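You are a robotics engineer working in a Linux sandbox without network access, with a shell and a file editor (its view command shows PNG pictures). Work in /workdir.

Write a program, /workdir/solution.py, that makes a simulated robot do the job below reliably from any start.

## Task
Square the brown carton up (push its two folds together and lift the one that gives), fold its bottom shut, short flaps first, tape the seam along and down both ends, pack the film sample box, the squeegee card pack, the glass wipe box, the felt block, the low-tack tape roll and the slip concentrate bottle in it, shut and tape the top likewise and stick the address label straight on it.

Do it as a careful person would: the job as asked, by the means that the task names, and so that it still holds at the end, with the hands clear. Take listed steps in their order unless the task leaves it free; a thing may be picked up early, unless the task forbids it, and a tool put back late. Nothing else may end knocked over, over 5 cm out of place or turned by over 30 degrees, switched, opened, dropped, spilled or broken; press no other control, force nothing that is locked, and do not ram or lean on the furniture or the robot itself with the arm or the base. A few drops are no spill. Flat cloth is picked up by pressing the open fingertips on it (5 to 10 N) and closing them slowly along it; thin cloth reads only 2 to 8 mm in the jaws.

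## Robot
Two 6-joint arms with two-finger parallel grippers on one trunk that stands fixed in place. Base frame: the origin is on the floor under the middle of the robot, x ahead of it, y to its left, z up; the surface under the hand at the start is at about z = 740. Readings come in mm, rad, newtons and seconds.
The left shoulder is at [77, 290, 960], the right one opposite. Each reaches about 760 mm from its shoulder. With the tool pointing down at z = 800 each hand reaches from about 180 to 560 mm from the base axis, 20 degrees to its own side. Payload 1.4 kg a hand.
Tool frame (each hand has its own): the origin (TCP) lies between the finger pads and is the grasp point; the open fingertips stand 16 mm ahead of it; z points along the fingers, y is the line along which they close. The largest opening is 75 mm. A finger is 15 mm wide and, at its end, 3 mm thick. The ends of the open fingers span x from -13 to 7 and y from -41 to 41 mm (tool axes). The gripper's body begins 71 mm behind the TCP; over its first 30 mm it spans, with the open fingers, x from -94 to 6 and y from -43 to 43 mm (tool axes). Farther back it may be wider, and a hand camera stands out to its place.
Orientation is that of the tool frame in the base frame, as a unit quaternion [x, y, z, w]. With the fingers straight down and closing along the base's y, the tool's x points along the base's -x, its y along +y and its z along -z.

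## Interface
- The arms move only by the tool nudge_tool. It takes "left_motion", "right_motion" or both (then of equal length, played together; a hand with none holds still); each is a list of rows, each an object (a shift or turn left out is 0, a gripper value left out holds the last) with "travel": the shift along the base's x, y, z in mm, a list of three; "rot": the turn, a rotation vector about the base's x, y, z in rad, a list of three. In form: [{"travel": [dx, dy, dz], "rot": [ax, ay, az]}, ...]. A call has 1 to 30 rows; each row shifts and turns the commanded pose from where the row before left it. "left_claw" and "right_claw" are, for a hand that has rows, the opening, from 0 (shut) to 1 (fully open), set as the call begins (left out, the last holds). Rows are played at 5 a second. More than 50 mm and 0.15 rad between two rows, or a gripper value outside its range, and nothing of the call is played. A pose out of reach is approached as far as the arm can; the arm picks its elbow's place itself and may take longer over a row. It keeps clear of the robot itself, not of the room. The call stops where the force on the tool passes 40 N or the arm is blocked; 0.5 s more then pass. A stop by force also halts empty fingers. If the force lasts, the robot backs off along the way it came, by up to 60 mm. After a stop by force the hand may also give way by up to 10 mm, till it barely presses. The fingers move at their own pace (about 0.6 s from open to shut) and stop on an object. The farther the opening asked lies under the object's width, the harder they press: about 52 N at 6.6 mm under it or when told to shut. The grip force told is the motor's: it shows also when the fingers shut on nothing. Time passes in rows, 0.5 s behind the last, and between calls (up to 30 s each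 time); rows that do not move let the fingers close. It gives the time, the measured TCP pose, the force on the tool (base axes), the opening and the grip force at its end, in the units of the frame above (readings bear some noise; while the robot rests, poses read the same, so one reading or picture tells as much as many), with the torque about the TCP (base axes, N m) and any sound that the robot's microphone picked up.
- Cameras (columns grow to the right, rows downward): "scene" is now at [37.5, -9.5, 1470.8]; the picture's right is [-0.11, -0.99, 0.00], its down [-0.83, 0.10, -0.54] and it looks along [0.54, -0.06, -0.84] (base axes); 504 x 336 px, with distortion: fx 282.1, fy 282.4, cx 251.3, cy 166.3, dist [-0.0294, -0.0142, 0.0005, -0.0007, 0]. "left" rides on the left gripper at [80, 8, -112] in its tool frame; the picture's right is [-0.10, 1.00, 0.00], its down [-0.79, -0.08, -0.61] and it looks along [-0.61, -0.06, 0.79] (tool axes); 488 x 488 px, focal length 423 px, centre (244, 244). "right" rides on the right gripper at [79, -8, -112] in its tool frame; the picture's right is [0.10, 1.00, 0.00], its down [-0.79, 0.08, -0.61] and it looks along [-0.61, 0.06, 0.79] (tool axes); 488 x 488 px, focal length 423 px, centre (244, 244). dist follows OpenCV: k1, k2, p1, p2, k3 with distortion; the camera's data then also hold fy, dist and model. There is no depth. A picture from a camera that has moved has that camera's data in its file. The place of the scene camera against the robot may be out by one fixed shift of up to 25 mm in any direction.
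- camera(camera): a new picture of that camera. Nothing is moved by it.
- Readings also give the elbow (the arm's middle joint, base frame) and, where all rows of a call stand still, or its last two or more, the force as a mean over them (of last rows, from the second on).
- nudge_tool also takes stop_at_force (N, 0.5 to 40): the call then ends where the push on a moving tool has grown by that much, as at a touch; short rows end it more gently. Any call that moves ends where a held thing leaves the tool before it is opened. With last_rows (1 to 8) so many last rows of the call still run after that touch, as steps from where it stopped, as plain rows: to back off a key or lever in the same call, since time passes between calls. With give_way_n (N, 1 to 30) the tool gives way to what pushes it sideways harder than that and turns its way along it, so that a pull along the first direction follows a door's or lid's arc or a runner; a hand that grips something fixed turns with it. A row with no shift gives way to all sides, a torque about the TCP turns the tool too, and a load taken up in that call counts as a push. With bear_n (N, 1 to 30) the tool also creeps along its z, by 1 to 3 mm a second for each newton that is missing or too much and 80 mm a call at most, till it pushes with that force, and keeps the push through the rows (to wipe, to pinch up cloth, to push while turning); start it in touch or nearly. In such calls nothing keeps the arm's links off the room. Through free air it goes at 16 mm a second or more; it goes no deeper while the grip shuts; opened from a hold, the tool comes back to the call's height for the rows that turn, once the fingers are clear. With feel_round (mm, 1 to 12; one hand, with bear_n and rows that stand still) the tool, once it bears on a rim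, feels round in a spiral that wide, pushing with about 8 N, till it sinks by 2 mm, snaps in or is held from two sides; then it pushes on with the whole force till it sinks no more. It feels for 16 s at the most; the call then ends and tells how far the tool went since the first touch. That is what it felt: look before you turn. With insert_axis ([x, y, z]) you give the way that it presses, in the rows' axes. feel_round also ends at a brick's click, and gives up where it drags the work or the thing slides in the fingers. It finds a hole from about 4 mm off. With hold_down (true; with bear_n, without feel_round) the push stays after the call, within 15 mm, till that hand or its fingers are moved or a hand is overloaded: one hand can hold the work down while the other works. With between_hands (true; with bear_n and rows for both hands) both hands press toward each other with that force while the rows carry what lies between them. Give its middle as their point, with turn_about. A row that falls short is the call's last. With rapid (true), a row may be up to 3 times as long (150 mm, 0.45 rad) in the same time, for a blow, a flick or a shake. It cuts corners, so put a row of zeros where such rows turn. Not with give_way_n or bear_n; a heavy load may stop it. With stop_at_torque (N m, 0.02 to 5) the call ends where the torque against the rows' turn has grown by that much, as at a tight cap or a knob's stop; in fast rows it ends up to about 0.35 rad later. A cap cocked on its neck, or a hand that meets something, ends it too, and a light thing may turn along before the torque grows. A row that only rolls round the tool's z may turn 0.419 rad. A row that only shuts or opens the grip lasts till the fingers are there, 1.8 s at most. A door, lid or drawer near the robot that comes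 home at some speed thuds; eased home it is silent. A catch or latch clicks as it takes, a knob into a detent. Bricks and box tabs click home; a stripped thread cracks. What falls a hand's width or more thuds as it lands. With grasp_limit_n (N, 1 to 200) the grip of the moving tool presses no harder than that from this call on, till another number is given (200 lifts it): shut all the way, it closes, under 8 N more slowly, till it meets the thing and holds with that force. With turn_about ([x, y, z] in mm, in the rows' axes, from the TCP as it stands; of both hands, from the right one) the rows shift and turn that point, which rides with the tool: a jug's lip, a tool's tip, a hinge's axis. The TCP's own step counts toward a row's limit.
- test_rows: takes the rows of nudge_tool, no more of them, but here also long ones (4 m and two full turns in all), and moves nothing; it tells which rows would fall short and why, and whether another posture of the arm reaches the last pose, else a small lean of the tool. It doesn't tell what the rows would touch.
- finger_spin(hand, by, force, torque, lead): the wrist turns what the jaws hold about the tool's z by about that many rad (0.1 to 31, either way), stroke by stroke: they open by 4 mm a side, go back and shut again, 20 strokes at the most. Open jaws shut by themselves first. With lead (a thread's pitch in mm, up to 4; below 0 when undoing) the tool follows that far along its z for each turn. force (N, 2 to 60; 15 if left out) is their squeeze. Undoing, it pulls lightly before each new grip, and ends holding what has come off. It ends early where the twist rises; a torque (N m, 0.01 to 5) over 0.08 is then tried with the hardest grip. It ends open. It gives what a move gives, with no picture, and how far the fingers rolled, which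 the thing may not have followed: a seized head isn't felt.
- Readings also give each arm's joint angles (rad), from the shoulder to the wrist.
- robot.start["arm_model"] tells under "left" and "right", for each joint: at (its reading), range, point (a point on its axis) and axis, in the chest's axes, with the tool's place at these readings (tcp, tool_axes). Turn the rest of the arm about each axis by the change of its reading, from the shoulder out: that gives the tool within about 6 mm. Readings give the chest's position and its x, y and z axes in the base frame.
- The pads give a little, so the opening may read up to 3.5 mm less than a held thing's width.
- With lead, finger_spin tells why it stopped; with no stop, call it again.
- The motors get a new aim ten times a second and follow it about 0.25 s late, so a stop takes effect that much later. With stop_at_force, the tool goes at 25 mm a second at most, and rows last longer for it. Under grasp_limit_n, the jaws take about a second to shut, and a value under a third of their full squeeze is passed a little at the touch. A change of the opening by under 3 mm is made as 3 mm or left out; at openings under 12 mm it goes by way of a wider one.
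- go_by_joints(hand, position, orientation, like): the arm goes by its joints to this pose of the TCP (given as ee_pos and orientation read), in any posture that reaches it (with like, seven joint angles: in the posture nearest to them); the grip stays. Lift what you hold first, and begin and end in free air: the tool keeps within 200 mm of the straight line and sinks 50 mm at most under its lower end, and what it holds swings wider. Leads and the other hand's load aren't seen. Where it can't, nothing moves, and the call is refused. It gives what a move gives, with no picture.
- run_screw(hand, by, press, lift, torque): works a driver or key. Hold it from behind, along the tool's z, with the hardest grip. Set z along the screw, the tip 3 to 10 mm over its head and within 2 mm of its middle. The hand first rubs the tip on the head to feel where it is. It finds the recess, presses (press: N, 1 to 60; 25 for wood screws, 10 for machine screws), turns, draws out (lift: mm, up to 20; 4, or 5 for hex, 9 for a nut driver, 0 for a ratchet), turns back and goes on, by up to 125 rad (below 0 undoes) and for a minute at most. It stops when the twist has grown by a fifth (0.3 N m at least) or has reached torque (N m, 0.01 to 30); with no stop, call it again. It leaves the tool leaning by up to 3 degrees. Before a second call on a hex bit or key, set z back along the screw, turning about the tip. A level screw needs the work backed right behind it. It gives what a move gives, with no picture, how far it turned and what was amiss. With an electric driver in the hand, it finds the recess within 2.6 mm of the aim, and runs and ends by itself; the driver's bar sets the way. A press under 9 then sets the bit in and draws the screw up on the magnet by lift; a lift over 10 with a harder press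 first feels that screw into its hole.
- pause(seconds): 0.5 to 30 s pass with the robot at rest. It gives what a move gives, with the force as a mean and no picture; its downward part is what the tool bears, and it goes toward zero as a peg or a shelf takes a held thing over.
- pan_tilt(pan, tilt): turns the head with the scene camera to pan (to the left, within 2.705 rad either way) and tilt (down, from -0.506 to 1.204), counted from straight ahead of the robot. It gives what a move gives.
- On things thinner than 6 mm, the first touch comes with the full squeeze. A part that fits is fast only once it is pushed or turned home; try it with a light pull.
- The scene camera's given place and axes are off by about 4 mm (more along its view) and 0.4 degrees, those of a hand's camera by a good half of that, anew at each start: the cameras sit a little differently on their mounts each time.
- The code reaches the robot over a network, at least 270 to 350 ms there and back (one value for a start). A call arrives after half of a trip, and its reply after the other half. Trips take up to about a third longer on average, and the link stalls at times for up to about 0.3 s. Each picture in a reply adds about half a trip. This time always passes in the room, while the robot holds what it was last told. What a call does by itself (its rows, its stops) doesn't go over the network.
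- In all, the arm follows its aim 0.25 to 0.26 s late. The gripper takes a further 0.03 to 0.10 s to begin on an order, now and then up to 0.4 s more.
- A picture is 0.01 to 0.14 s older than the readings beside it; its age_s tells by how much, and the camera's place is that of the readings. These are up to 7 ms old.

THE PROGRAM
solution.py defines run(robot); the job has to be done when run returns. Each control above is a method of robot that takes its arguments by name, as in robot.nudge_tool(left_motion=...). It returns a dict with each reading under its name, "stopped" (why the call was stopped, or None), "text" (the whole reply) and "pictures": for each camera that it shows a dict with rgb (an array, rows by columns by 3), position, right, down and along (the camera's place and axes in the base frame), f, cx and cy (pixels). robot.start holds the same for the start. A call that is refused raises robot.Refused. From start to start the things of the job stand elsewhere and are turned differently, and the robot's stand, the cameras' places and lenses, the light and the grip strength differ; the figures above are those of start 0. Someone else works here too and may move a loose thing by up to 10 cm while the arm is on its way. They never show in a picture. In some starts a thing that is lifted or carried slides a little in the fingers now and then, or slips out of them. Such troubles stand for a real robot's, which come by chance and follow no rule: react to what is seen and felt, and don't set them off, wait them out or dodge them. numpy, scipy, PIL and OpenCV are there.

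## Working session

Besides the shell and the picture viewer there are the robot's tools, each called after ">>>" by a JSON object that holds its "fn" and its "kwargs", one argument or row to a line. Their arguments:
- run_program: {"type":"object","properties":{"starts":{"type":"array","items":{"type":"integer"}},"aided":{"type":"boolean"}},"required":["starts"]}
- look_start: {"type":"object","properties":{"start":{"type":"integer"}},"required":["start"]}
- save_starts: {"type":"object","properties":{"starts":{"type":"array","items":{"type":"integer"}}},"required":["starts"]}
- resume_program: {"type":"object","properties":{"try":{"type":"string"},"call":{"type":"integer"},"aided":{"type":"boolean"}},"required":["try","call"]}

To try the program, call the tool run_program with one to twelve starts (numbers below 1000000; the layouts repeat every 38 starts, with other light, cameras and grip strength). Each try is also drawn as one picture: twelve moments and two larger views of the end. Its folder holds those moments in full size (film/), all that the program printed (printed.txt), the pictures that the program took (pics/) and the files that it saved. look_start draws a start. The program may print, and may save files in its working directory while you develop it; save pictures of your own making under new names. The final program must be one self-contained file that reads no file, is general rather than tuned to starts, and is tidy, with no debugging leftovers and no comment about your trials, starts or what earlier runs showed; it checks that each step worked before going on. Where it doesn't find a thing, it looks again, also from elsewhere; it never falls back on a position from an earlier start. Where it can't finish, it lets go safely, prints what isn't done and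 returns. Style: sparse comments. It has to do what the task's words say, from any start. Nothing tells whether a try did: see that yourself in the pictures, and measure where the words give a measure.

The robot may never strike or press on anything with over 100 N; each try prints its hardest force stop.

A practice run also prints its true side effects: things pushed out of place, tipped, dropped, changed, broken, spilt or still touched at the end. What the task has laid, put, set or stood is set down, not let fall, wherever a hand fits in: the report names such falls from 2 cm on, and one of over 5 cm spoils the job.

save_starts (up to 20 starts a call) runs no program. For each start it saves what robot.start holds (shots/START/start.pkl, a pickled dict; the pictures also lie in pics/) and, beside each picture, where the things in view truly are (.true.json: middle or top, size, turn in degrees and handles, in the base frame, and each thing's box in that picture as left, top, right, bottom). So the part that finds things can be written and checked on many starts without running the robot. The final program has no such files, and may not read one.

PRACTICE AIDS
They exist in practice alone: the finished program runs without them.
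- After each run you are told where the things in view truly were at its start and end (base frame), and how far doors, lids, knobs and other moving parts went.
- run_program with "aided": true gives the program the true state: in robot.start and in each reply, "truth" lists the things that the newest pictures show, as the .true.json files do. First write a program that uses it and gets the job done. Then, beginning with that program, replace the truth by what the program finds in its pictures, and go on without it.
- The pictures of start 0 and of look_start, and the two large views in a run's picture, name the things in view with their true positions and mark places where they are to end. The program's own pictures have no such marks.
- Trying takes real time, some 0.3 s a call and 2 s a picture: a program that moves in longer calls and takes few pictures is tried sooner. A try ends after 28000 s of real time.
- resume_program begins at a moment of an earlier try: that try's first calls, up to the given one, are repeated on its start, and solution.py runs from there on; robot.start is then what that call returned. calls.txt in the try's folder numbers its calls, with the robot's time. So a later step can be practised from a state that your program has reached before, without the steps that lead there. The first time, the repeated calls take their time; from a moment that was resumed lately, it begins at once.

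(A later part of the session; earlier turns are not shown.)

```bash
cd /workdir; cat src/tape.py src/job.py
```

```text
# ---------------------------------------------------------------- taping

ROLL, ROLLER, ROLLER_RADIUS, HUB_RADIUS = vec(38, 9, 0), vec(142, -50, -1), 12.0, 38.0
GUN_LEVEL = TABLE + 29
GUN_SOLIDS = [((-16, -45, -29), (92, 63, 29)), ((-153, -30, -15), (-16, -8, 15)), ((85, -63, -29), (154, -15, 25))]
GUN_BALLS = np.array([(38 + 30 * math.cos(a), 9 + 30 * math.sin(a), 0, 30) for a in np.arange(6) * math.pi / 3]
                     + [(x, -19, 0, 17) for x in (-140, -110, -80, -50, -25)]
                     + [(x, y, z, 15) for x, y in ((140, -48), (112, -42), (85, -40)) for z in (-14, 12)])
CARRY_GRIPS = [pose((x, -19, -6), rot(EY, -rad(lean)) @ facing(-EZ, -EX)) for x, lean in ((-68, 0), (-68, 20), (-68, 36), (-68, 50), (-85, 50))]
WORK_GRIP = pose((-50, -19, -6), facing(-EZ, EX))
END_ROLL, TAIL, LEAN_IN, LEAN_OUT = LENGTH / 2 + BOARD + ROLLER_RADIUS, 51.0, -20.0, 44.0


def gun_at(S, s, z, lean):
    """The gun with its roller's axis at (s, z) over the seam S and its handle leant forward by lean."""
    x, y = vec(-math.sin(lean), 0, -math.cos(lean)), vec(-math.cos(lean), 0, math.sin(lean))
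    return S @ pointed((s, 0, z), np.column_stack([x, y, cross(x, y)]), ROLLER)


def gun_balls(grip):
    return placed(inv(grip), GUN_BALLS)


def gun_solids(G):
    return [block(G, *corners) for corners in GUN_SOLIDS]


def fit_hub(view, gun, spread):
    """The numbers x for which the pose gun(x) puts the rim of the red hub where the holding hand's camera shows it."""
    tape = ndimage.binary_opening(view.coloured(31, 13, 0.25)[:300] > 0.5, np.ones((9, 3)))
    columns = np.arange(20, 340, 5)
    rows = tape[:, columns].argmax(0)
    rays = view.rays(np.c_[columns, rows - 0.5][rows > 8])

    def off(x):
        G = inv(gun(x))
        eye, d = apply(G, view.pose[:3, 3]), rays @ G[:3, :3].T
        return np.r_[(np.linalg.norm((eye + d * (24 - eye[2]) / d[:, 2:] - ROLL)[:, :2], axis=1) - HUB_RADIUS) / 0.3, x / spread]
    x = least_squares(off, np.zeros(len(spread)), loss='soft_l1', x_scale=spread).x
    return x * ((abs(off(x)[:len(rays)]) < 2).sum() > 20)


class Taping:
    def gun_lies(self, G):
        self.gun, self.bot.solids['gun'] = G, gun_solids(G)

    def find_gun(self):
        before = place_of(self.gun)
        x = self.confirm('right', 'gun', lambda x: gun_shape(level(*x, GUN_LEVEL)), gun_colours, before, (6, 6, 0.05))
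        if x is not None:
            self.gun_lies(level(*x, GUN_LEVEL))
        return x is not None and norm((x - before) * (1, 1, 100)) < 20

    def gun_merit(self, G, grip):
        return self.bot.merit('right', [G @ grip, shifted(G @ grip, 60 * EZ)], skip=['arm', 'gun', 'table'], opening=60)

    def see_grip(self, *spread):
        """Correct how the gun sits in the fingers: shifted along the tool's axes, and pivoted between the pads."""
        def grip(x):
            return self.gun_grip @ small((*x[:3], 0, x[3], 0))
        hand = self.bot.at('right')
        x = fit_hub(self.look('right'), lambda x: hand @ inv(grip(x)), vec(*spread))
        print('   grip v%d' % self.shots, x * (1, 1, 1, 57.3)) #DEV
        self.gun_grip = grip(x)

    def grip_gun(self, grip):
        """Take the gun by its handle; False if it was not where it should be."""
        b, arm = self.bot, self.bot.arm['right']
        self.alone('right', shifted(self.gun @ grip, 60 * EZ), claw={'right': 60})
        b.settle('right')
        if not self.find_gun():
            return False
        b.move(right=shifted(self.gun @ grip, 30 * EZ), speed=80)
        b.move(right=self.gun @ grip, speed=80)
        b.settle('right', within=2, tries=1)
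        b.move(claw={'right': 0}, rest=3)
        self.note('gun gripped w%.1f' % b.width('right')) #DEV
        self.gun_grip = WORK_GRIP
        if grip is WORK_GRIP:
            self.see_grip(8, 2, 5, 1e-3)
        if abs(b.width('right') - 21.5) > 3 or norm(b.error('right')) > 10 or norm((self.gun_grip - WORK_GRIP)[:3, 3]) > 14:
            self.gun_lies(shifted(self.gun, self.gun[:3, 0] * (WORK_GRIP - self.gun_grip)[0, 3]))
            b.move(claw={'right': 60}, rest=2)
            b.move(right=shifted(self.gun @ grip, 60 * EZ))
            return False
        arm.grasp(4.3, apply(inv(grip), (20, 0, 0)), gun_balls(grip), 60)
        self.gun_home = self.gun if self.gun_home is None else self.gun_home
        del b.solids['gun']
        b.move(right=shifted(self.gun @ grip, 45 * EZ), speed=60)
        return True

    def lay_gun(self, G, grip):
        b, arm = self.bot, self.bot.arm['right']
        b.travel(right=shifted(G @ grip, 45 * EZ), speed=160)
        b.move(right=shifted(G @ grip, 22 * EZ), speed=80)
        b.settle('right', within=2.5, tries=1)
        b.move(right=G @ grip, speed=40)
        arm.release()
        b.move(right=G @ grip, rest=1)
        b.move(claw={'right': 60}, rest=2)
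        b.move(right=shifted(G @ grip, 60 * EZ), speed=120)
        self.gun_lies(G)

    def gun_spots(self, grip):
        """Places near the gun's own where it can be laid from a grip and taken the other way round."""
        others, roll = self.besides('gun'), apply(self.gun, ROLL)
        for turn, x, y in itertools.product(range(35, 96, 10), range(330, 571, 30), range(-640, -309, 30)):
            G = pose((x, y, GUN_LEVEL), rot(EZ, rad(turn))) @ pose(-ROLL)
            points = beads(gun_solids(G), 25)[:, :3]
            room = min(distances(points, others).min() - 25, self.on_table(points) + 15, 20)
            if room > -5 and min(solve_arm('right', G @ g)[1] for g in (grip, WORK_GRIP)) > 0:
                room = min(room, self.off_work(gun_solids(G)), self.gun_merit(G, grip), self.gun_merit(G, WORK_GRIP))
                yield room - 0.03 * (turn + norm((x + 50, y + 30) - roll[:2])), turn, x, y, G

    def carry_grip(self, *places):
        """The most upright grip on the gun's handle that can be had at these places."""
        grips = [(min(self.gun_merit(G, grip) for G in places) - 3 * k, grip) for k, grip in enumerate(CARRY_GRIPS)]
        return self.choose(grips, 'reach the tape gun', -20)[0]

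    def take_gun(self):
        """Get the gun into the hand ready for taping, turning it on the table first if need be."""
        for _ in range(8):
            grip = WORK_GRIP if self.gun_merit(self.gun, WORK_GRIP) > 0 else self.carry_grip(self.gun)
            spot = None if grip is WORK_GRIP else self.choose(self.gun_spots(grip), 'turn the tape gun', -16)[-1]
            if self.grip_gun(grip):
                if spot is None:
                    return
                self.lay_gun(spot, grip)
        raise Trouble('could not take the tape gun')

    def return_gun(self):
        for _ in range(5):
            if abs(twist(inv(self.gun_home) @ self.gun) * (1, 1, 1, 150, 150, 150)).max() < 15:
                return
            places = self.gun, self.gun_home
            grip = WORK_GRIP if min(self.gun_merit(G, WORK_GRIP) for G in places) > 15 else self.carry_grip(*places)
            if self.grip_gun(grip):
                self.lay_gun(self.gun_home, grip)
                self.find_gun()
        raise Trouble('could not put the tape gun back')

    def seam(self, end):
        """Frame on the shut flaps: x along the seam from right to left, z up."""
        B = self.box.pose
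        x = unit(B[:3, 0] * (1, 1, 0))
        x = x * np.sign(x @ (-0.4, 1, 0))
        return pose(apply(B, (0, 0, END[end] * (RIM['front'] + BOARD))), np.column_stack([x, cross(EZ, x), EZ]))

    def tape_path(self, S):
        marks = ((-165, -40, LEAN_IN), (-END_ROLL, -TAIL, LEAN_IN), (-END_ROLL, 0, LEAN_IN), (0, 12, 0),
                 (105, 12, LEAN_OUT - 12), (END_ROLL, 10, LEAN_OUT), (END_ROLL, -TAIL, LEAN_OUT), (END_ROLL + 30, -TAIL, LEAN_OUT - 20))
        return [gun_at(S, s, z, rad(lean)) @ self.gun_grip for s, z, lean in marks]

    def seam_hold(self, S, z, y=0.0):
        return S @ pointed((55, y, z), leaning(math.pi, rad(40), math.pi))

    def side_hold(self, S):
        """Where the left hand can bear on the carton while the gun goes down the far end; a pad's corner could dig into the board."""
        b, left = self.bot, self.bot.arm['left']
        postures = np.array([b.posture('right', T) for T in self.tape_path(S)[4:]])
        gun, bare = (b.arm['right'].balls(postures, 22, skip) for skip in ([], ['load']))
        for s, heading, lean, roll in itertools.product((-60, -30, 0, 30, 60), (105, 120, 135, 150), (40, 55), (180, 120)):
            T = S @ pointed((s, -50, 0), leaning(rad(heading), rad(lean), rad(roll)))
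            score = b.merit('left', [shifted(T, 12 * EZ), shifted(T, 45 * EZ)], skip=['arm', 'carton'], opening=0)
            if score > 0:
                q = b.posture('left', T)
                leading = q - torques('left', q, apply(T, TIP), 16 * EZ) / STIFFNESS
                score = min(score, ball_gaps(gun, left.balls(q, 0)).min() - 10, ball_gaps(bare, left.balls(leading, 0)).min() - 58)
            yield min(score, 25 if roll == 180 else 8) - 0.02 * abs(s), s, heading, lean, roll, T

    def roll_to(self, S, s, z, lean, force, speed=35.0, pull=0.0):
        """Run the roller to a place, bearing on the carton with a force given in the seam's axes and pulling tape along."""
        b = self.bot
        goal, push = gun_at(S, s, z, rad(lean)) @ self.gun_grip, S[:3, :3] @ (force + pull * EX)
        stop = b.move(right=goal, press={'right': push}, speed=speed, spin=0.35, least=3)
        miss = self.roller(S) - (s, 0, z)
        free = np.asarray(force) == 0
        if abs(miss).max() > 9: print('  miss', miss.round()) #DEV
        if stop or (abs(miss) > np.where(free, 28, 17)).any():
            raise Trouble('the roller has left its track')
        if abs(miss[free]).max() > 3:
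            b.move(right=shifted(goal, -S[:3, :3] @ np.clip(miss * free, -12, 12)), speed=30)
        self.rep(S, (s, z)) #DEV

    def roller(self, S):
        return apply(inv(S) @ self.bot.at('right') @ inv(self.gun_grip), ROLLER)

    def glide(self, S, lean, *places, speed=30.0):
        self.bot.move(right=[gun_at(S, s, z, rad(lean)) @ self.gun_grip for s, z in places], speed=speed)

    def tape_shown(self, end):
        """With the hands away, the share of the seam that the tape's deep colour covers, and how far it goes down the left end."""
        self.retire()
        box, view = self.box, self.look('scene')
        closed = box.moved(box.pose, flaps={(wall, end): math.pi / 2 for wall in RIM})
        _, found, closed = self.match(view, closed, False, 40)
        with self.supposing(closed):
            S = self.seam(end)

        def taped(points):
            return sample(view.coloured(31, 10, 0.64), view.project(apply(S, points))) > 0.6
        along = taped([(s, y, 0) for s in range(-100, 101, 5) for y in (-7, 7)]).mean() * found
        down = 7 + 2 * np.argmin([*taped([(LENGTH / 2 + BOARD, 0, -z) for z in range(8, 80, 2)]), False])
        print('   tape shown v%d' % self.shots, found, along, down) #DEV
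        if along > 0.4:
            box.__dict__.update(closed.__dict__)
            self.mind_carton()
        return along, down

    def listen(self):
        """Check by ear that tape has come off the roll since last time, and is still whole."""
        heard, self.bot.heard = self.bot.heard, ''
        if 'rip' not in heard or 'snap' in heard:
            raise Trouble('the tape has not taken')

    def tape(self, end):
        """Hold the flaps shut with the left hand and run the tape up the right end, along the seam and down the left end."""
        b, box = self.bot, self.box
        S = self.seam(end)
        edges = [apply(inv(S) @ box.crease(wall, end, box.flaps[wall, end]), (0, 0, FLAP))[1] for wall in LONG]
        middle, span = np.mean(edges), np.clip(np.ptp(edges) + 28, 64, 75)
        self.together(right=self.tape_path(S)[0], left=self.seam_hold(S, 80, middle), claw={'left': span}, speed=180)
        if self.stirred():
            raise Trouble('the carton has been moved')
        self.see_grip(1.5, 0.5, 0.5, 0.1)
        b.arm['right'].contact = apply(inv(self.gun_grip), ROLLER)
        b.settle('left')
        b.move(left=self.seam_hold(S, 38, middle), speed=60)
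        b.move(left=self.seam_hold(S, 20, middle / 2), press={'left': -10 * EZ}, speed=30)
        stop = b.move(left=self.seam_hold(S, 0), press={'left': -16 * EZ}, claw={'left': 26}, speed=18)
        self.note('seam held') #DEV
        box.flaps.update({(wall, end): math.pi / 2 for wall in RIM})
        if stop or b.error('left')[2] > 16 or not self.survey():
            raise Trouble('the flaps do not close')
        self.ck('held') #DEV
        S = self.tape_up(self.seam(end))
        self.tape_along(S)
        self.tape_down(S)

    def tape_up(self, S):
        """Start the tape on the right end; gives the seam's frame as the wall was felt to be."""
        b = self.bot
        self.glide(S, LEAN_IN, (-END_ROLL - 14, -TAIL), speed=60)
        b.settle('right')
        self.roll_to(S, -END_ROLL, -TAIL, LEAN_IN, (0, 0, 0), speed=20)
        self.roll_to(S, -END_ROLL, -TAIL, LEAN_IN, (5.5, 0, 0))
        self.roll_to(S, -END_ROLL, -30, LEAN_IN, (5.5, 0, 0), speed=25)
        b.heard = ''
        S = S @ pose((self.roller(S)[0] + END_ROLL, 0, 0))
        self.roll_to(S, -END_ROLL, -9, LEAN_IN, (4.5, 0, 0), speed=15)
        self.roll_to(S, -END_ROLL, -9, LEAN_IN, (0, 0, 0))
        self.listen()
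        return S

    def tape_along(self, S):
        b = self.bot
        self.glide(S, LEAN_IN, (-END_ROLL - 3, 8), (-119, 17))
        self.roll_to(S, -103, 15, LEAN_IN, (0, 0, 0), speed=20)
        self.roll_to(S, -102, 12, LEAN_IN, (0, 0, -5))
        self.roll_to(S, -85, 12, LEAN_IN + 3, (0, 0, -6), speed=20)
        self.roll_to(S, -45, 12, -8, (0, 0, -7), pull=1.0)
        self.roll_to(S, 8, 12, 0, (0, 0, -9), pull=1.0)
        self.listen()
        b.move(press={'left': np.zeros(3)}, least=3)
        b.move(left=shifted(b.aim('left'), S[:3, :3] @ (30, 0, 50)), speed=80)
        b.travel(left=self.aside('left'), claw={'left': 0})
        self.roll_to(S, 60, 12, 18, (0, 0, -7), pull=1.0)
        self.roll_to(S, 102, 12, LEAN_OUT - 12, (0, 0, -5.5), speed=25)
        self.listen()

    def tape_down(self, S):
        b = self.bot
        *_, roll, hold = self.choose(self.side_hold(S), 'hold the carton', -5)
        steep = next((a for a in (52, 48) if b.arm['right'].joints(gun_at(S, END_ROLL, -36, rad(a)) @ self.gun_grip)[1] > 0.03), LEAN_OUT)
        b.travel(left=shifted(hold, 45 * EZ))
        b.move(left=hold, speed=50)
        b.move(press={'left': -(17 if roll == 180 else 11) * EZ}, least=4)
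        self.ck('side') #DEV
        self.roll_to(S, 103, 12, LEAN_OUT - 12, (0, 0, 0))
        self.glide(S, LEAN_OUT, (121, 15), (END_ROLL + 4, 6))
        self.roll_to(S, END_ROLL + 2, -16, steep, (0, 0, 0), speed=20)
        self.roll_to(S, END_ROLL, -15, steep, (-4.5, 0, 0))
        self.roll_to(S, END_ROLL, -36, steep, (-5, 0, 0), speed=25)
        self.listen()
        self.roll_to(S, END_ROLL, -TAIL, (steep + LEAN_OUT) / 2, (-5, 0, 0), speed=25)
        b.heard = ''
        self.ck('down') #DEV
        for lean in (36, 29, 22, 15):
            self.roll_to(S, END_ROLL + 0.4 * (LEAN_OUT - lean), -TAIL, lean, (-3, 0, 0))
            if 'snap' in b.heard:
                break
        self.roll_to(S, END_ROLL + 25, -TAIL, lean, (0, 0, 0))
        b.move(press={'left': np.zeros(3)}, least=3)
        b.move(left=shifted(b.aim('left'), 50 * EZ), right=gun_at(S, END_ROLL + 40, -TAIL + 30, rad(lean)) @ self.gun_grip, speed=60)
        b.arm['right'].contact = TIP
        b.travel(left=self.aside('left'))


# ---------------------------------------------------------------- the job

class Job(Looking, Planning, Squaring, Folding, Taping, Turning, Packing, Labelling):
    def __init__(self, robot):
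        self.bot = Bot(robot)
        self.scene_error = np.zeros(6)
        self.goods, self.gun_grip = all_goods(), WORK_GRIP
        self.box = self.gun = self.gun_home = self.label = self.bounds = None
        self.taped, self.done, self.doubts = set(), [], []
        self.tried, self.attempt = collections.Counter(), 0

    def retire(self):
        b = self.bot
        away = {h: self.aside(h) for h in SIDES if norm(b.aim(h)[:3, 3] - self.aside(h)[:3, 3]) > 40}
        if away:
            self.together(**away)
            for h in away:
                b.rebase(h)

    def stirred(self, by=7.0):
        """Look whether the carton has been moved."""
        before = self.box.moved(self.box.pose)
        if not self.survey():
            self.take_stock()
            return True
        if abs(twist(inv(before.pose) @ self.box.pose) * (1, 1, 1, 120, 120, 120)).max() > by:
            return True
        self.box.__dict__.update(before.__dict__)
        self.mind_carton()
        return False

    def begin(self):
        b = self.bot
        b.solids['unknown'] = [block(np.eye(4), (200, -800, 700), (900, 800, 815))]
        b.solids['poster'] = [block(np.eye(4), (600, -450, TABLE), (950, 450, 1010))]
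        b.last = b.robot.pan_tilt(pan=0.0, tilt=1.0)
        b.travel(left=self.aside('left'), right=self.aside('right'), claw={'left': 75, 'right': 75})
        view = self.look('scene')
        self.bounds = table_bounds(view)
        b.solids['poster'] = spot_poster(view, self.bounds) or b.solids['poster']
        self.find_flat()
        self.calibrate()
        for name in self.take_stock():
            self.seek(name, vec(450, -400 if name in ('gun', 'label') else 250))
        del b.solids['unknown']

    def upper_end(self):
        return next((end for end in END if END[end] * self.box.pose[2, 2] > 0.7), None)

    def square_up(self):
        squeezes = itertools.chain((23, 27), itertools.repeat(30))
        for _ in range(12):
            shear = deg(self.box.shear)
            if shear > 79:
                return
            if shear > 26:
                self.set_square(140)
                continue
            if shear < 10 and norm(self.flat_change(self.flat_goal) * (1, 1, 150)) > 20:
                self.flat_goal = self.flat_spot()
            if shear < 10 and norm(self.flat_change(self.flat_goal) * (1, 1, 150)) > 20:
                self.slide_flat(self.flat_goal)
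            else:
                self.open_flat(next(squeezes) if shear < 10 else 14)
        raise Trouble('the carton does not stay square')

    def set_up(self, end, spot):
        """Get the carton to stand on a spot with one end up."""
        for _ in range(8):
            if self.upper_end() == end:
                return
            if self.upper_end():
                self.lay_down()
            else:
                self.stand_up(end, spot)
        raise Trouble('could not stand the carton up')

    def bring(self, spot, within=20):
        for _ in range(4):
            change = spot - place_of(self.box.pose)
            change[2] = wrap(change[2], math.pi)
            if norm(change * (1, 1, 200)) < within:
                return
            self.move_box(shifted(turned(self.box.pose, EZ, change[2]), (*change[:2], 0)))

    def shut(self, end):
        """Fold the short flaps, then the long ones, so far that they stay in that order."""
        box = self.box
        for _ in range(14):
            self.inspect()
            self.ck('shut ' + end) #DEV
            angle = {wall: deg(box.flaps[wall, end]) for wall in RIM}
            braced = self.taped or max(angle[wall] for wall in SHORT) > 35
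            self.bring(self.tape_spot, 35 if braced else 90)
            near, far = sorted(SHORT, key=lambda w: -box.crease(w, end)[1, 3])
            first, second = sorted(LONG, key=lambda w: box.crease(w, end)[0, 3])
            if min(angle[first], angle[second]) > 35:
                return
            if angle[first] < 35 and angle[far] < 35:
                self.fold_short(far, end, 2)
            elif angle[first] < 35 and angle[far] < 72:
                self.break_crease(far, end, 30 if end == 'top' else 36, 22, 15)
            elif angle[first] < 35 and angle[near] < 35:
                self.fold_short(near, end, 5)
            else:
                self.fold_long(end, near, first, second)
        raise Trouble('the %s flaps do not stay folded' % end)

    def seal(self, end):
        if not self.attempt or self.tape_shown(end)[0] <= 0.4:
            self.shut(end)
        self.bring(self.tape_spot, 25)
        self.take_gun()
        self.ck('gun ' + end) #DEV
        self.tape(end)
        self.lay_gun(self.gun, self.gun_grip)
        along, down = self.tape_shown(end)
        if along < 0.9 or down < 25:
            raise Trouble('the tape does not lie along the whole seam and down the end')
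        self.taped.add(end)
        self.mind_carton()

    def steps(self):
        yield 'look round', self.begin
        yield 'plan the work', self.choose_spots
        yield 'make room', self.clear_table
        yield 'square the carton up', self.square_up
        yield 'stand it bottom up', lambda: self.set_up('bottom', self.tape_spot)
        yield 'fold and tape the bottom', lambda: self.seal('bottom')
        yield 'turn it over', lambda: self.set_up('top', self.pack_spot)
        for good in self.goods:
            yield good.name, lambda good=good: self.pack(good)
        yield 'move it to be taped', lambda: self.bring(self.tape_spot)
        yield 'fold and tape the top', lambda: self.seal('top')
        yield 'put the tape gun back', self.return_gun
        yield 'address label', self.put_label
        yield 'clear the hands', self.retire

    def back_off(self, h):
        b, T = self.bot, self.bot.aim(h)
        outward = unit((T[:3, 3] - self.box.pose[:3, 3]) * (1, 1, 0)) if self.box else -EX
        ways = [shifted(T, up * EZ - back * T[:3, 2] + out * outward) for up, back, out in ((45, 25, 0), (60, 0, 0), (15, 50, 0), (25, 0, 45), (0, 0, 0))]
        b.move(**{h: max(ways, key=lambda U: b.merit(h, [U]) + b.merit(h, [blend(T, U, 0.3)]))}, speed=70)

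    def hands_off(self):
        """Stop pushing, back off a little and set down whatever is held."""
        b = self.bot
        with contextlib.suppress(Trouble):
            b.move(**{h: b.at(h) if b.merit(h, [b.at(h)]) > -100 else b.aim(h) for h in SIDES}, press={h: np.zeros(3) for h in SIDES}, least=4)
        for h, arm in b.arm.items():
            arm.contact = TIP
            with contextlib.suppress(Trouble):
                self.back_off(h)
            if arm.taken:
                T, opening = arm.taken
                with contextlib.suppress(Trouble):
                    b.travel(**{h: shifted(T, 40 * EZ)}, speed=160)
                with contextlib.suppress(Trouble):
                    b.move(**{h: [shifted(T, 40 * EZ), T]}, speed=50)
                arm.release()
                b.move(claw={h: opening}, rest=2)
                self.back_off(h)

    def recover(self):
        self.hands_off()
        self.take_stock() if self.done else self.retire()

    def work(self):
        """Do the steps in turn, each in several attempts if need be; gives the names of those not done."""
        for name, step in self.steps():
            if name in self.done: continue #DEV
            for self.attempt in range(6):
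                try:
                    if self.attempt:
                        self.recover()
                    step()
                except Exception as why:
                    print('%s: %s' % (name, why))
                    self.troubled(name, why, self.attempt) #DEV
                else:
                    self.done.append(name)
                    self.tried.clear()
                    self.ck(name) #DEV
                    break
            if name not in self.done:
                    self.hands_off()
                    self.retire()
                break
            if name == self.until: break #DEV
        return [name for name, _ in self.steps() if name not in self.done]
```

```bash
cd /workdir; cat src/pack.py src/turn.py
```

```text
# ---------------------------------------------------------------- packing

class Good:
    """A thing to pack. Its pose is the middle of its underside, x along its long side; its colour begins at the height grey."""

    def __init__(self, name, hue, printed, *rests, grey=0.0):
        self.name, self.hue, self.printed, self.rests, self.grey = name, hue, printed, rests, grey
        self.pose = None
        self.rest(*rests[0])

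    def rest(self, size, slot, grip):
        """Take on a way of lying: the slot is on the carton's floor; the grip is lean, place along and height of the fingertips."""
        self.size, self.slot, self.grip = vec(*size), vec(*slot), grip
        self.is_round, self.wide = size[0] == size[1], min(size[1] + 22, 75)

    def grips(self):
        length, _, height = self.size
        low = itertools.product((0, -10, -20, 20, 32, 42, 48), [0] if length < 80 else [0, -0.25 * length], [max(7, height / 3)])
        return [self.grip, *low] + [(56, 0, 42)] * int(height > 60)

    def solid(self, P=None):
        half = self.size / 2
        return block(self.pose if P is None else P, (-half[0], -half[1], 0), (half[0], half[1], self.size[2]))

    def body(self):
        return beads([self.solid(np.eye(4))], 18)

    def hand(self, kind):
        """Balls that fill the open hand at a grip and above it."""
        return np.concatenate([placed(T, hand_balls('left', self.wide)) for T in (grip_on(*kind), hover(grip_on(*kind)))])

    def shape(self, P):
        x, y, height = self.size * (0.5, 0.5, 1)
        return [drum(P, x, 0, height) if self.is_round else cuboid(*block(P, (-x, -y, self.grey), (x, y, height)))]


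class Bottle(Good):
    def shape(self, P):
        radius, length = self.size.min() / 2, self.size.max()
        B = P if self.is_round else P @ pose((-length / 2, 0, radius), rot(EY, math.pi / 2))
        return [drum(B, radius, 0, 50), drum(B, 10.5, 50, length)]


def all_goods():
    """In packing order."""
    return [Good('glass wipe box', (180, 16, 0.25), True, ((70, 48, 28), (70, 23, 0), (35, -8, 8))),
            Good('low-tack tape roll', (50, 7, 0.35), False, ((52, 52, 19), (72, -31, 0), (35, -5, 7))),
            Good('squeegee card pack', (22, 6, 0.4), True, ((88, 54, 18), (-18, 20, 0), (8, 30, 6))),
            Good('film sample box', (219, 12, 0.33), True, ((140, 36, 36), (-30, -29, 0), (0, 34, 21))),
            Good('felt block', (33, 5, 0.25), False, ((70, 36, 24), (-2, -28, 36), (0, 4, 8)), grey=16),
            Bottle('slip concentrate bottle', (95, 20, 0.25), True, ((34, 34, 71), (0, 19, 18), (0, 0, 24)), ((71, 34, 34), (-5, 19, 18), (0, 3, 8)))]


def grip_on(lean, along, height):
    return pointed((along, 0, height), leaning(0, rad(lean), math.pi))


def hover(T):
    return shifted(T, 8 * EZ - 62 * T[:3, 2])


class Packing:
    def place_good(self, good, P):
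        good.pose = P
        self.bot.solids[good.name] = [good.solid()]

    def find_good(self, good, h):
        """Look at a good from close by; True if it lies about where it was thought to."""
        before = place_of(good.pose)
        x = self.confirm(h, good.name, lambda x: good.shape(level(*x)), lambda view: good_colours(view, good, good.pose[:3, 3]),
                         before, (8, 8, 1e-3 if good.is_round else 0.1))
        if x is not None:
            self.place_good(good, level(*x))
        return x is not None and norm((x - before) * (1, 1, 60)) < 15

    def waiting(self):
        return [good for good in self.goods if good.name not in self.done]

    def besides(self, *names):
        return [solid for name, group in self.bot.solids.items() if name not in names for solid in group]

    def without_goods(self):
        return self.supposing(self.box, [good.name for good in self.goods])

    def best_grip(self, good, kinds=None, G=None):
        """How best to take a good that lies at G with the left hand: a score, its frame for that grip, and the grip."""
        G, best = good.pose if G is None else G, (-100, None, None)
        outward = heading_of(G[:3, 3] - foot('left')) - heading_of(G[:3, 0])
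        turns = outward + np.radians([0, 25, -25, 50, -50, 80, -80]) if good.is_round else (0, math.pi)
        for turn, kind in itertools.product(turns, kinds or good.grips()):
            P = G @ pose(R=rot(EZ, turn))
            T, cost = P @ grip_on(*kind), 0.1 * abs(kind[0]) + 0.05 * abs(kind[1]) + abs(wrap(turn - outward))
            if 14 - cost > best[0] and solve_arm('left', T)[1] > -0.03:
                score = self.bot.merit('left', [T, hover(T), shifted(T, 40 * EZ)], 14, skip=['arm', 'table', good.name], opening=good.wide)
                best = max(best, (score - cost, P, kind), key=rating)
        return best

    def holding(self, good):
        return abs(self.bot.width('left') - good.size[1] + 1.5) < 5

    def take(self, good, P, kind):
        """Grasp and lift a good; False if it has been moved meanwhile or is not in the fingers."""
        b, grip = self.bot, grip_on(*kind)
        self.alone('left', hover(P @ grip), claw={'left': good.wide})
        b.settle('left', within=2)
        before = good.pose
        if not self.find_good(good, 'left'):
            return False
        T = good.pose @ inv(before) @ P @ grip
        b.move(left=shifted(T, (good.size[2] + 8 - kind[2]) * EZ), speed=80)
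        b.settle('left', within=2, tries=2)
        stop = b.move(left=T, speed=50)
        if not stop and norm(b.error('left')) < 9:
            b.settle('left', within=2.5, tries=1)
            b.move(claw={'left': 0}, rest=4, grasp_limit_n=25)
        self.note('gripped w%.1f' % b.width('left')) #DEV
        if not self.holding(good):
            b.move(claw={'left': good.wide}, rest=2)
            b.move(left=[shifted(T, (good.size[2] + 8 - kind[2]) * EZ), hover(T)], speed=90)
            return False
        del b.solids[good.name]
        b.arm['left'].grasp(0.6, np.zeros(3), placed(inv(grip), good.body()), good.wide)
        b.move(left=shifted(T, 40 * EZ), speed=90)
        return True

    def let_go(self, good, P):
        self.bot.arm['left'].release()
        self.bot.move(claw={'left': good.size[1] + 8}, rest=2)
        self.place_good(good, P)

    def access(self, good):
        """Balls that fill the room which the hand needs at a good."""
        with self.without_goods():
            _, P, kind = self.best_grip(good)
        return np.zeros((0, 4)) if P is None else placed(P, good.hand(kind))

    def free_spots(self, good):
        """Places on the table for a good, out of the carton's way and if possible out of the way to the other goods."""
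        fixed, body = self.besides(*[other.name for other in self.goods]), good.body()[:, :3]
        needed = np.concatenate([self.zone] + [self.access(other) for other in self.waiting() if other is not good])
        for reach, bearing, turn in itertools.product(range(270, 675, 25), range(-27, 75, 5), (0, 30, -30)):
            P = pose(foot('left') + reach * rot(EZ, rad(bearing)) @ EX, rot(EZ, rad(bearing + turn)))
            solid, points = good.solid(P), apply(P, body)
            room = min(self.on_table(points), 20)
            if room > 0 and self.off_work([solid]) > 6 and distances(points, fixed).min() > 28:
                hindrance = np.clip(8 - (distances(needed[:, :3], [solid]) - needed[:, 3]).min(), 0, 25)
                yield room - 0.6 * hindrance - 0.05 * abs(turn) + 5e-4 * good.grip[0] * reach, P

    def lane(self, good, aside):
        """Places on the table along which a good can slide to where the left hand can take it, or else just aside."""
        start, origin = good.pose[:3, 3], np.array((20, 12))
        grid = start + 20.0 * np.stack(np.meshgrid(np.arange(-20, 12), np.arange(-12, 32), [0], indexing='ij'), -1)[:, :, 0]
        body = grid[:, :, None] + beads([good.solid()], 20)[:, :3] - start
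        room = distances(body, self.besides(good.name)).min(-1) - 10
        fixed = distances(body, self.besides(*[other.name for other in self.goods])).min(-1) - 10
        reach = [np.linalg.norm(grid - foot(h), axis=-1) for h in SIDES]
        edge = np.minimum(body[..., :2] - self.bounds[0], self.bounds[1] - body[..., :2]).min((-1, -2))
        toll = 1 + np.clip(25 - room, 0, 40) ** 2 / 60 + 30 * (np.minimum(*reach) > 725)
        toll[(fixed < min(5, fixed[tuple(origin)] - 1)) | (edge < min(15, edge[tuple(origin)] - 1))] = 1e4
        cost, steps = np.full(toll.shape, 1e4), np.hypot(*np.mgrid[-1:2, -1:2])
        cost[tuple(origin)] = 0
        for _ in range(70):
            cost = np.minimum(cost, ndimage.grey_erosion(cost, structure=-steps, mode='nearest') + toll)
        ends = (reach[0] < 680) & (grid[..., 1] > self.pack_spot[1] + 110) if aside else reach[0] < 620
        for cell in sorted(np.argwhere(ends & (cost < 1e4) & (cost > 4) & (room > 12)), key=lambda cell: cost[tuple(cell)])[:200]:
            G = shifted(good.pose, grid[tuple(cell)] - start)
            if self.off_work([good.solid(G)]) > 12 if aside else all(self.best_grip(good, G=shifted(G, k * EX))[0] > 3 for k in (15, 0)):
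                cost, cells = np.pad(cost, 1, constant_values=1e5), []
                while (cell != origin).any():
                    cells.insert(0, grid[tuple(cell)])
                    cell = cell + np.unravel_index(np.argmin(cost[cell[0]:cell[0] + 3, cell[1]:cell[1] + 3] + steps), (3, 3)) - 1
                return cells
        return []

    def drags(self, good, aside=False):
        """Ways to draw a good along its lane with a fingertip on its top; they lose a point for each place left out."""
        b, lane = self.bot, self.lane(good, aside) if good.size[2] < good.size[0] else []
        for h, lean, roll, veer in itertools.product(SIDES, (35, 48, 60, 15), (180, 120, -120), (0, 20, -20)) if lane else []:
            onward = unit(lane[min(2, len(lane) - 1)] - good.pose[:3, 3])
            top = (good.size[2] + 3) * EZ - onward * (19 if good.is_round else 0.2 * good.size[1])
            T, *path = (pointed(spot + top, leaning(heading_of(spot - foot(h)) + rad(veer), rad(lean), rad(roll))) for spot in [good.pose[:3, 3], *lane])
            if b.merit(h, [T, shifted(T, 35 * EZ)], skip=['arm', good.name], opening=0) > 2:
                path = list(itertools.takewhile(lambda U: b.merit(h, [U], skip=['arm', good.name], opening=0) > 0, path))
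                if path:
                    yield len(path) - len(lane) - 3 * (h == 'right') - 0.01 * (abs(lean - 35) + abs(veer)), h, lean, roll, T, path

    def drag(self, good, aside=False):
        b = self.bot
        h, _, _, T, path = self.choose(self.drags(good, aside), 'reach the ' + good.name, -40)
        self.alone(h, shifted(T, 35 * EZ), claw={h: 0})
        before = good.pose[:3, 3]
        if not self.find_good(good, h):
            return
        off = good.pose[:3, 3] - before
        b.move(**{h: shifted(T, off + 12 * EZ)}, speed=60)
        b.settle(h)
        b.move(**{h: shifted(T, off)}, speed=30)
        b.move(press={h: -4.5 * EZ}, least=3)
        for k in range(0, len(path), 3):
            stop = b.move(**{h: [shifted(U, off * 0.7 ** (k + i)) for i, U in enumerate(path[k:k + 3])]}, speed=50)
            self.note('dragged') #DEV
            if stop or b.error(h)[2] < -12 or norm(b.error(h)) > 25:
                break
        self.place_good(good, shifted(good.pose, (b.at(h)[:3, 3] - T[:3, 3] - off) * (1, 1, 0)))
        b.move(press={h: np.zeros(3)}, least=2)
        b.move(**{h: shifted(b.aim(h), 35 * EZ)}, speed=80)
        self.find_good(good, h)
        if distances(np.array(path)[:, :3, 3], [other.solid() for other in self.waiting() if other is not good]).min() < good.size[0] / 2 + 20:
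            self.take_stock()

    def shifts(self, good, ready):
        """Ways to lift a good on to a free spot, grouped by the other goods that would have to go first."""
        others, spots = [other for other in self.waiting() if other is not good], list(self.free_spots(good))
        solids, groups = [other.solid() for other in others], collections.defaultdict(list)
        room, spots = np.array([spot[0] for spot in spots]), np.array([spot[1] for spot in spots]).reshape(-1, 4, 4)

        def reached(kind):
            return np.array([solve_arm('left', T)[1] > 0.05 for T in spots @ grip_on(*kind)], bool)
        apart, later, handy = gaps_to(solids, good.body(), spots) - 15, gaps_to(solids, good.hand(good.grip), spots) - 4, reached(good.grip)
        if ready:
            room, spots, apart = room[handy], spots[handy], np.minimum(apart, later)[:, handy]
        else:
            room = room - 15 * ~(handy & (later > 2).all(0))
        for kind in good.grips():
            score, P, _ = self.best_grip(good, [kind])
            gaps = np.minimum(apart, gaps_to(solids, good.hand(kind), spots))
            if score < -6:
                with self.without_goods():
                    score, P, _ = self.best_grip(good, [kind])
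                gaps = gaps if score < -6 else np.minimum(gaps, gaps_to(solids, good.hand(kind), P[None]) - 4)
            for k in np.flatnonzero(reached(kind)) if score >= -6 else []:
                hinder = tuple(other for other, gap in zip(others, gaps[:, k]) if gap < 2)
                groups[hinder].append((room[k] + score + 0.5 * gaps[gaps[:, k] >= 2, k].min(initial=15), (P, kind, spots[k])))
        return groups

    def plan_shifts(self, good, ready, later=()):
        """Moves that get a good to a free spot, or to one from which it can be packed, with those of the goods that hinder it first."""
        packing = {'packing': standing(*self.pack_spot, 'top').solids()}

        def rated(bound, way):
            _, kind, Q = way
            with self.without_goods():
                room = self.bot.merit('left', [Q @ grip_on(*kind), hover(Q @ grip_on(*kind))], skip=['arm', 'table'], opening=good.wide, instead=packing)
                handy = room > 2 and (not ready or self.best_grip(good, [good.grip], Q)[0] > 2)
            return bound + 0.5 * min(room - 15, 0) if handy else -1e3
        groups, zone, places = self.shifts(good, ready), self.zone, [(other, other.pose) for other in self.waiting()]
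        usable = [hinder for hinder in groups if len(hinder + later) <= 2 and not set(hinder) & set(later)]
        for hinder in sorted(usable, key=lambda hinder: 50 * len(hinder) - max(groups[hinder], key=rating)[0])[:4]:
            score, way = lazy_best(groups[hinder], rated, 200)
            if score <= -1e3:
                continue
            P, kind, Q = way
            self.zone = np.r_[zone, placed(P, good.hand(kind)), placed(Q, np.r_[good.body(), good.hand(kind), good.hand(good.grip if ready else kind)])]
            plans = []
            for other in hinder:
                plans.append(self.plan_shifts(other, False, (*later, good)))
                for moved, _, _, spot in plans[-1]:
                    self.place_good(moved, spot)
            self.zone = zone
            for other, place in places:
                self.place_good(other, place)
            if all(plans):
                return sum(plans, []) + [(good, *way)]
        return []

    def shift_good(self, good, ready=False):
        b = self.bot
        with self.without_goods():
            graspable = self.best_grip(good)[0] >= -6
        plan = graspable and self.plan_shifts(good, ready)
        if not plan:
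            return self.drag(good, aside=graspable and not ready)
        for moved, P, kind, Q in plan:
            print('   shift', moved.name, kind, moved.pose[:2, 3], '->', Q[:2, 3]) #DEV
            if ready and self.best_grip(good, [good.grip])[0] >= -3 or not self.take(moved, P, kind):
                return
            T = Q @ grip_on(*kind)
            b.travel(left=shifted(T, 40 * EZ))
            b.move(left=shifted(T, 12 * EZ), speed=80)
            b.settle('left', within=2, tries=1)
            b.move(left=T, speed=30)
            self.let_go(moved, Q)
            b.move(left=hover(T), speed=100)

    def floor(self):
        """Frame on the carton's floor, x along it and away from the left shoulder."""
        B = self.box.pose
        x = B[:3, 0] * np.sign(B[:3, 0] @ (B[:3, 3] - foot('left')))
        return pose(apply(B, (0, 0, -RIM['left'])), np.column_stack([x, cross(EZ, x), EZ]))

    def way_in(self, good, K):
        """Tool poses from above the flaps down to the good's slot, each with the most room."""
        b = self.bot
        lean, along, height = good.grip
        spot = good.slot + (along, 0, height)
        cant = rot(EX, math.asin(np.sign(spot[1]) * max(0, abs(spot[1]) + good.size[1] / 2 - 42) / 80))
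        path = [K @ pointed(spot + 3 * EZ, cant @ leaning(0, rad(lean), math.pi))]
        while apply(path[0], b.arm['left'].holds[:, :3])[:, 2].min() < TABLE + 205:
            def options():
                for dx, dy, tilt in itertools.product((0, -4, 4, -9, 9), (0, -0.25 * spot[1] * (len(path) > 2)), (0, -3, 3, 7)):
                    if len(path) > 1 or not tilt:
                        T = K @ pointed(spot + (dx, dy, 22), cant @ leaning(0, rad(lean + tilt), math.pi))
                        score = b.merit('left', [T], 18, skip=['arm', *[g.name for g in self.goods]], opening=good.size[1] + 8)
                        yield score - 0.05 * (abs(dx) + abs(tilt)), vec(dx, dy, 22), tilt, T
            score, step, tilt, T = max(options(), key=rating)
            spot, lean = spot + step, lean + tilt
            path.insert(0, T)
        return path

    def pack(self, good):
        b = self.bot
        for _ in range(10):
            self.bring(self.pack_spot, 40)
            self.zone = beads(self.box.solids(), 30)
            score, P, kind = self.best_grip(good, [good.grip])
            if score < -3:
                self.shift_good(good, ready=True)
            elif self.take(good, P, kind):
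                break
        else:
            raise Trouble('could not take the ' + good.name)
        self.survey()
        K = self.floor()
        path = self.way_in(good, K)
        b.travel(left=path[0])
        self.shot('carried', 'left') #DEV
        if self.stirred():
            raise Trouble('the carton has been moved')
        b.move(left=path[1:3], speed=60)
        b.settle('left', within=2)
        b.move(left=path[3:-2], speed=45)
        b.settle('left', within=2.5, tries=1)
        b.move(left=path[-2:], speed=30)
        self.note('in') #DEV
        if not self.holding(good) or b.error('left')[2] > 20:
            b.move(left=path[-2::-1], speed=60)
            raise Trouble('the %s has not got down to its place' % good.name)
        self.let_go(good, K @ pose(good.slot))
        b.move(left=path[-2::-1], speed=80)
        self.survey()
        for packed in self.goods if good is self.goods[-1] else []:
            b.solids.pop(packed.name, None)


# ---------------------------------------------------------------- moving the carton

class Turning:
    def clasps(self, path, spot, axis, fuss):
        """Ways to hold the carton between two fingertips on a line through spot, along a path of poses.

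        A tip grips only where the flat side of one finger faces the wall; fuss tells how much that counts."""
        b, box = self.bot, self.box
        half = (LENGTH * axis[0] + WIDTH * axis[1]) / 2 + BOARD
        marks = path[::max(1, (len(path) - 1) // 3)]
        rooms = [{'carton': [(T @ inv(box.pose) @ P, size) for P, size in box.solids()]} for T in marks]
        side = np.sign(sum(T[:3, :3] @ axis for T in marks) @ (-0.2, 1, 0))

        def tips(h, poses, R, gap):
            n = axis * side * SIGN[h]
            return [pointed(apply(T, spot + n * (half + gap)), rot(EZ, heading_of(T[:3, :3] @ -n)) @ R) for T in poses]

        def options(h):
            for lean, off, roll in itertools.product((25, 35, 45, 55, 65), (0, -20, 20, -40, 40), (90, -90, 70, -70, 110, -110, 45, -45, 135, -135, 0, 180)):
                R = leaning(rad(off), rad(lean))
                R = R @ rot(EZ, heading_of(R[0]) + rad(roll))
                score = 18.0
                for T, room in zip(tips(h, marks, R, 0), rooms):
                    score = min(score, b.merit(h, [T], skip=['arm', 'fingers'], opening=0, instead=room)) if score > 0 else score
                if score > 0:
                    score = min(score, b.merit(h, tips(h, [path[0], path[-1]], R, 30), skip=['arm', 'carton'], opening=0) + 10)
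                yield score - fuss * (max(0, abs(R[0, 0]) - 0.15) + max(0, 0.6 - abs(R[0, 1]))) - 0.02 * abs(off), R
        best = {h: max(options(h), key=rating) for h in SIDES}
        print('   clasps', [(round(s), R[0].round(2).tolist(), round(deg(math.acos(-R[2, 2])))) for s, R in best.values()]) #DEV
        return min(score for score, _ in best.values()), lambda h, poses, gap: tips(h, poses, best[h][1], gap)

    def lead(self, legs, tips, force, **pace):
        """Clasp the carton and take it through some lists of poses, steering the soft arms back after each."""
        b, start = self.bot, self.box.pose

        def inward(h, T):
            return unit(tips(h, [T], 0)[0][:3, 3] - tips(h, [T], 1)[0][:3, 3])
        self.together(**{h: tips(h, [start], 30)[0] for h in SIDES}, claw={'left': 0, 'right': 0})
        if self.stirred():
            return
        b.move(**{h: tips(h, [start], 12) for h in SIDES}, speed=60)
        b.settle(*SIDES)
        b.move(**{h: tips(h, [start], 2) for h in SIDES}, speed=25)
        b.move(press={h: force * inward(h, start) for h in SIDES}, least=8)
        self.note('clasped') #DEV
        steer, now = {h: np.zeros(3) for h in SIDES}, start
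        for leg in legs:
            for h in SIDES:
                stray = b.error(h) + steer[h]
                steer[h] = np.clip(steer[h] - 0.5 * (stray - (stray @ inward(h, now)) * inward(h, now)), -14, 14)
            now = leg[-1]
            stop = b.move(**{h: [shifted(T, steer[h]) for T in tips(h, leg, 2)] for h in SIDES},
                          press={h: [force * inward(h, T) for T in leg] for h in SIDES}, **pace)
            self.note('tips %s %s' % tuple((b.error(h) + steer[h]).round().astype(int) for h in SIDES)) #DEV
            if stop or sum(b.error(h) @ inward(h, now) for h in SIDES) > 25:
                break
        b.move(press={h: np.zeros(3) for h in SIDES}, least=8)
        b.move(**{h: tips(h, [now], 30) for h in SIDES}, speed=50)
        self.resurvey([self.box.moved(T) for T in (legs[-1][-1], start, now)])

    def tumble(self, veer):
        """Poses in which the carton is lifted by a pivot, swings over on it and is set down on a long wall; and that pivot."""
        B = self.box.pose
        ahead = B[:3, 1] * np.sign(B[:3, 1] @ (1, 0.5, 0))
        pivot, path = B[:3, 3] - 50 * ahead - 5 * EZ, []
        for angle, on, up in ((0, 0, 0), (10, 6, 20), (20, 12, 37), (30, 18, 50), (40, 24, 59), (55, 30, 66), (65, 55, 50), (75, 75, 28), (90, 85, 5)):
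            T = turned(turned(B, cross(EZ, ahead), rad(angle), pivot), EZ, veer * min(angle / 55, 1), pivot)
            path.append(shifted(T, on * rot(EZ, veer) @ ahead + up * EZ))
        return path, apply(inv(B), pivot)

    def lay_down(self):
        """Tip the carton, which stands on its top flaps, away from the robot onto a long wall."""
        for last in (False, True):
            ways = [(*self.clasps(path, pivot, EX, 40), path) for path, pivot in map(self.tumble, (rad(-15), rad(-30)))]
            if last or max(way[0] for way in ways) > 3:
                break
            self.bring(vec(max(430, self.bounds[0, 0] + 115), -80, rad(122)))
        tips, path = self.choose(ways, 'lay the carton down', -4)
        self.lead([path[1:]], tips, 10.0, least=3)

    def move_box(self, goal):
        """Slide the standing carton to another place between two fingertips."""
        B = self.box.pose
        path = [blend(B, goal, t) for t in np.linspace(0, 1, 4)]
        step = abs((goal[:3, 3] - B[:3, 3]) @ B[:3, :3])
        ways = [(*self.clasps(path, spot, axis, 12), axis) for spot, axis in ((vec(0, 45, 0), EX), (vec(0, -45, 0), EX), (vec(0, 0, 0), EY))]
        tips, = self.choose([(score + 10 * (step @ axis) / (norm(step) + 1), tips) for score, tips, axis in ways], 'move the carton', -6)
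        self.lead([[T] for T in path[1:]], tips, 7.0, speed=40)
```

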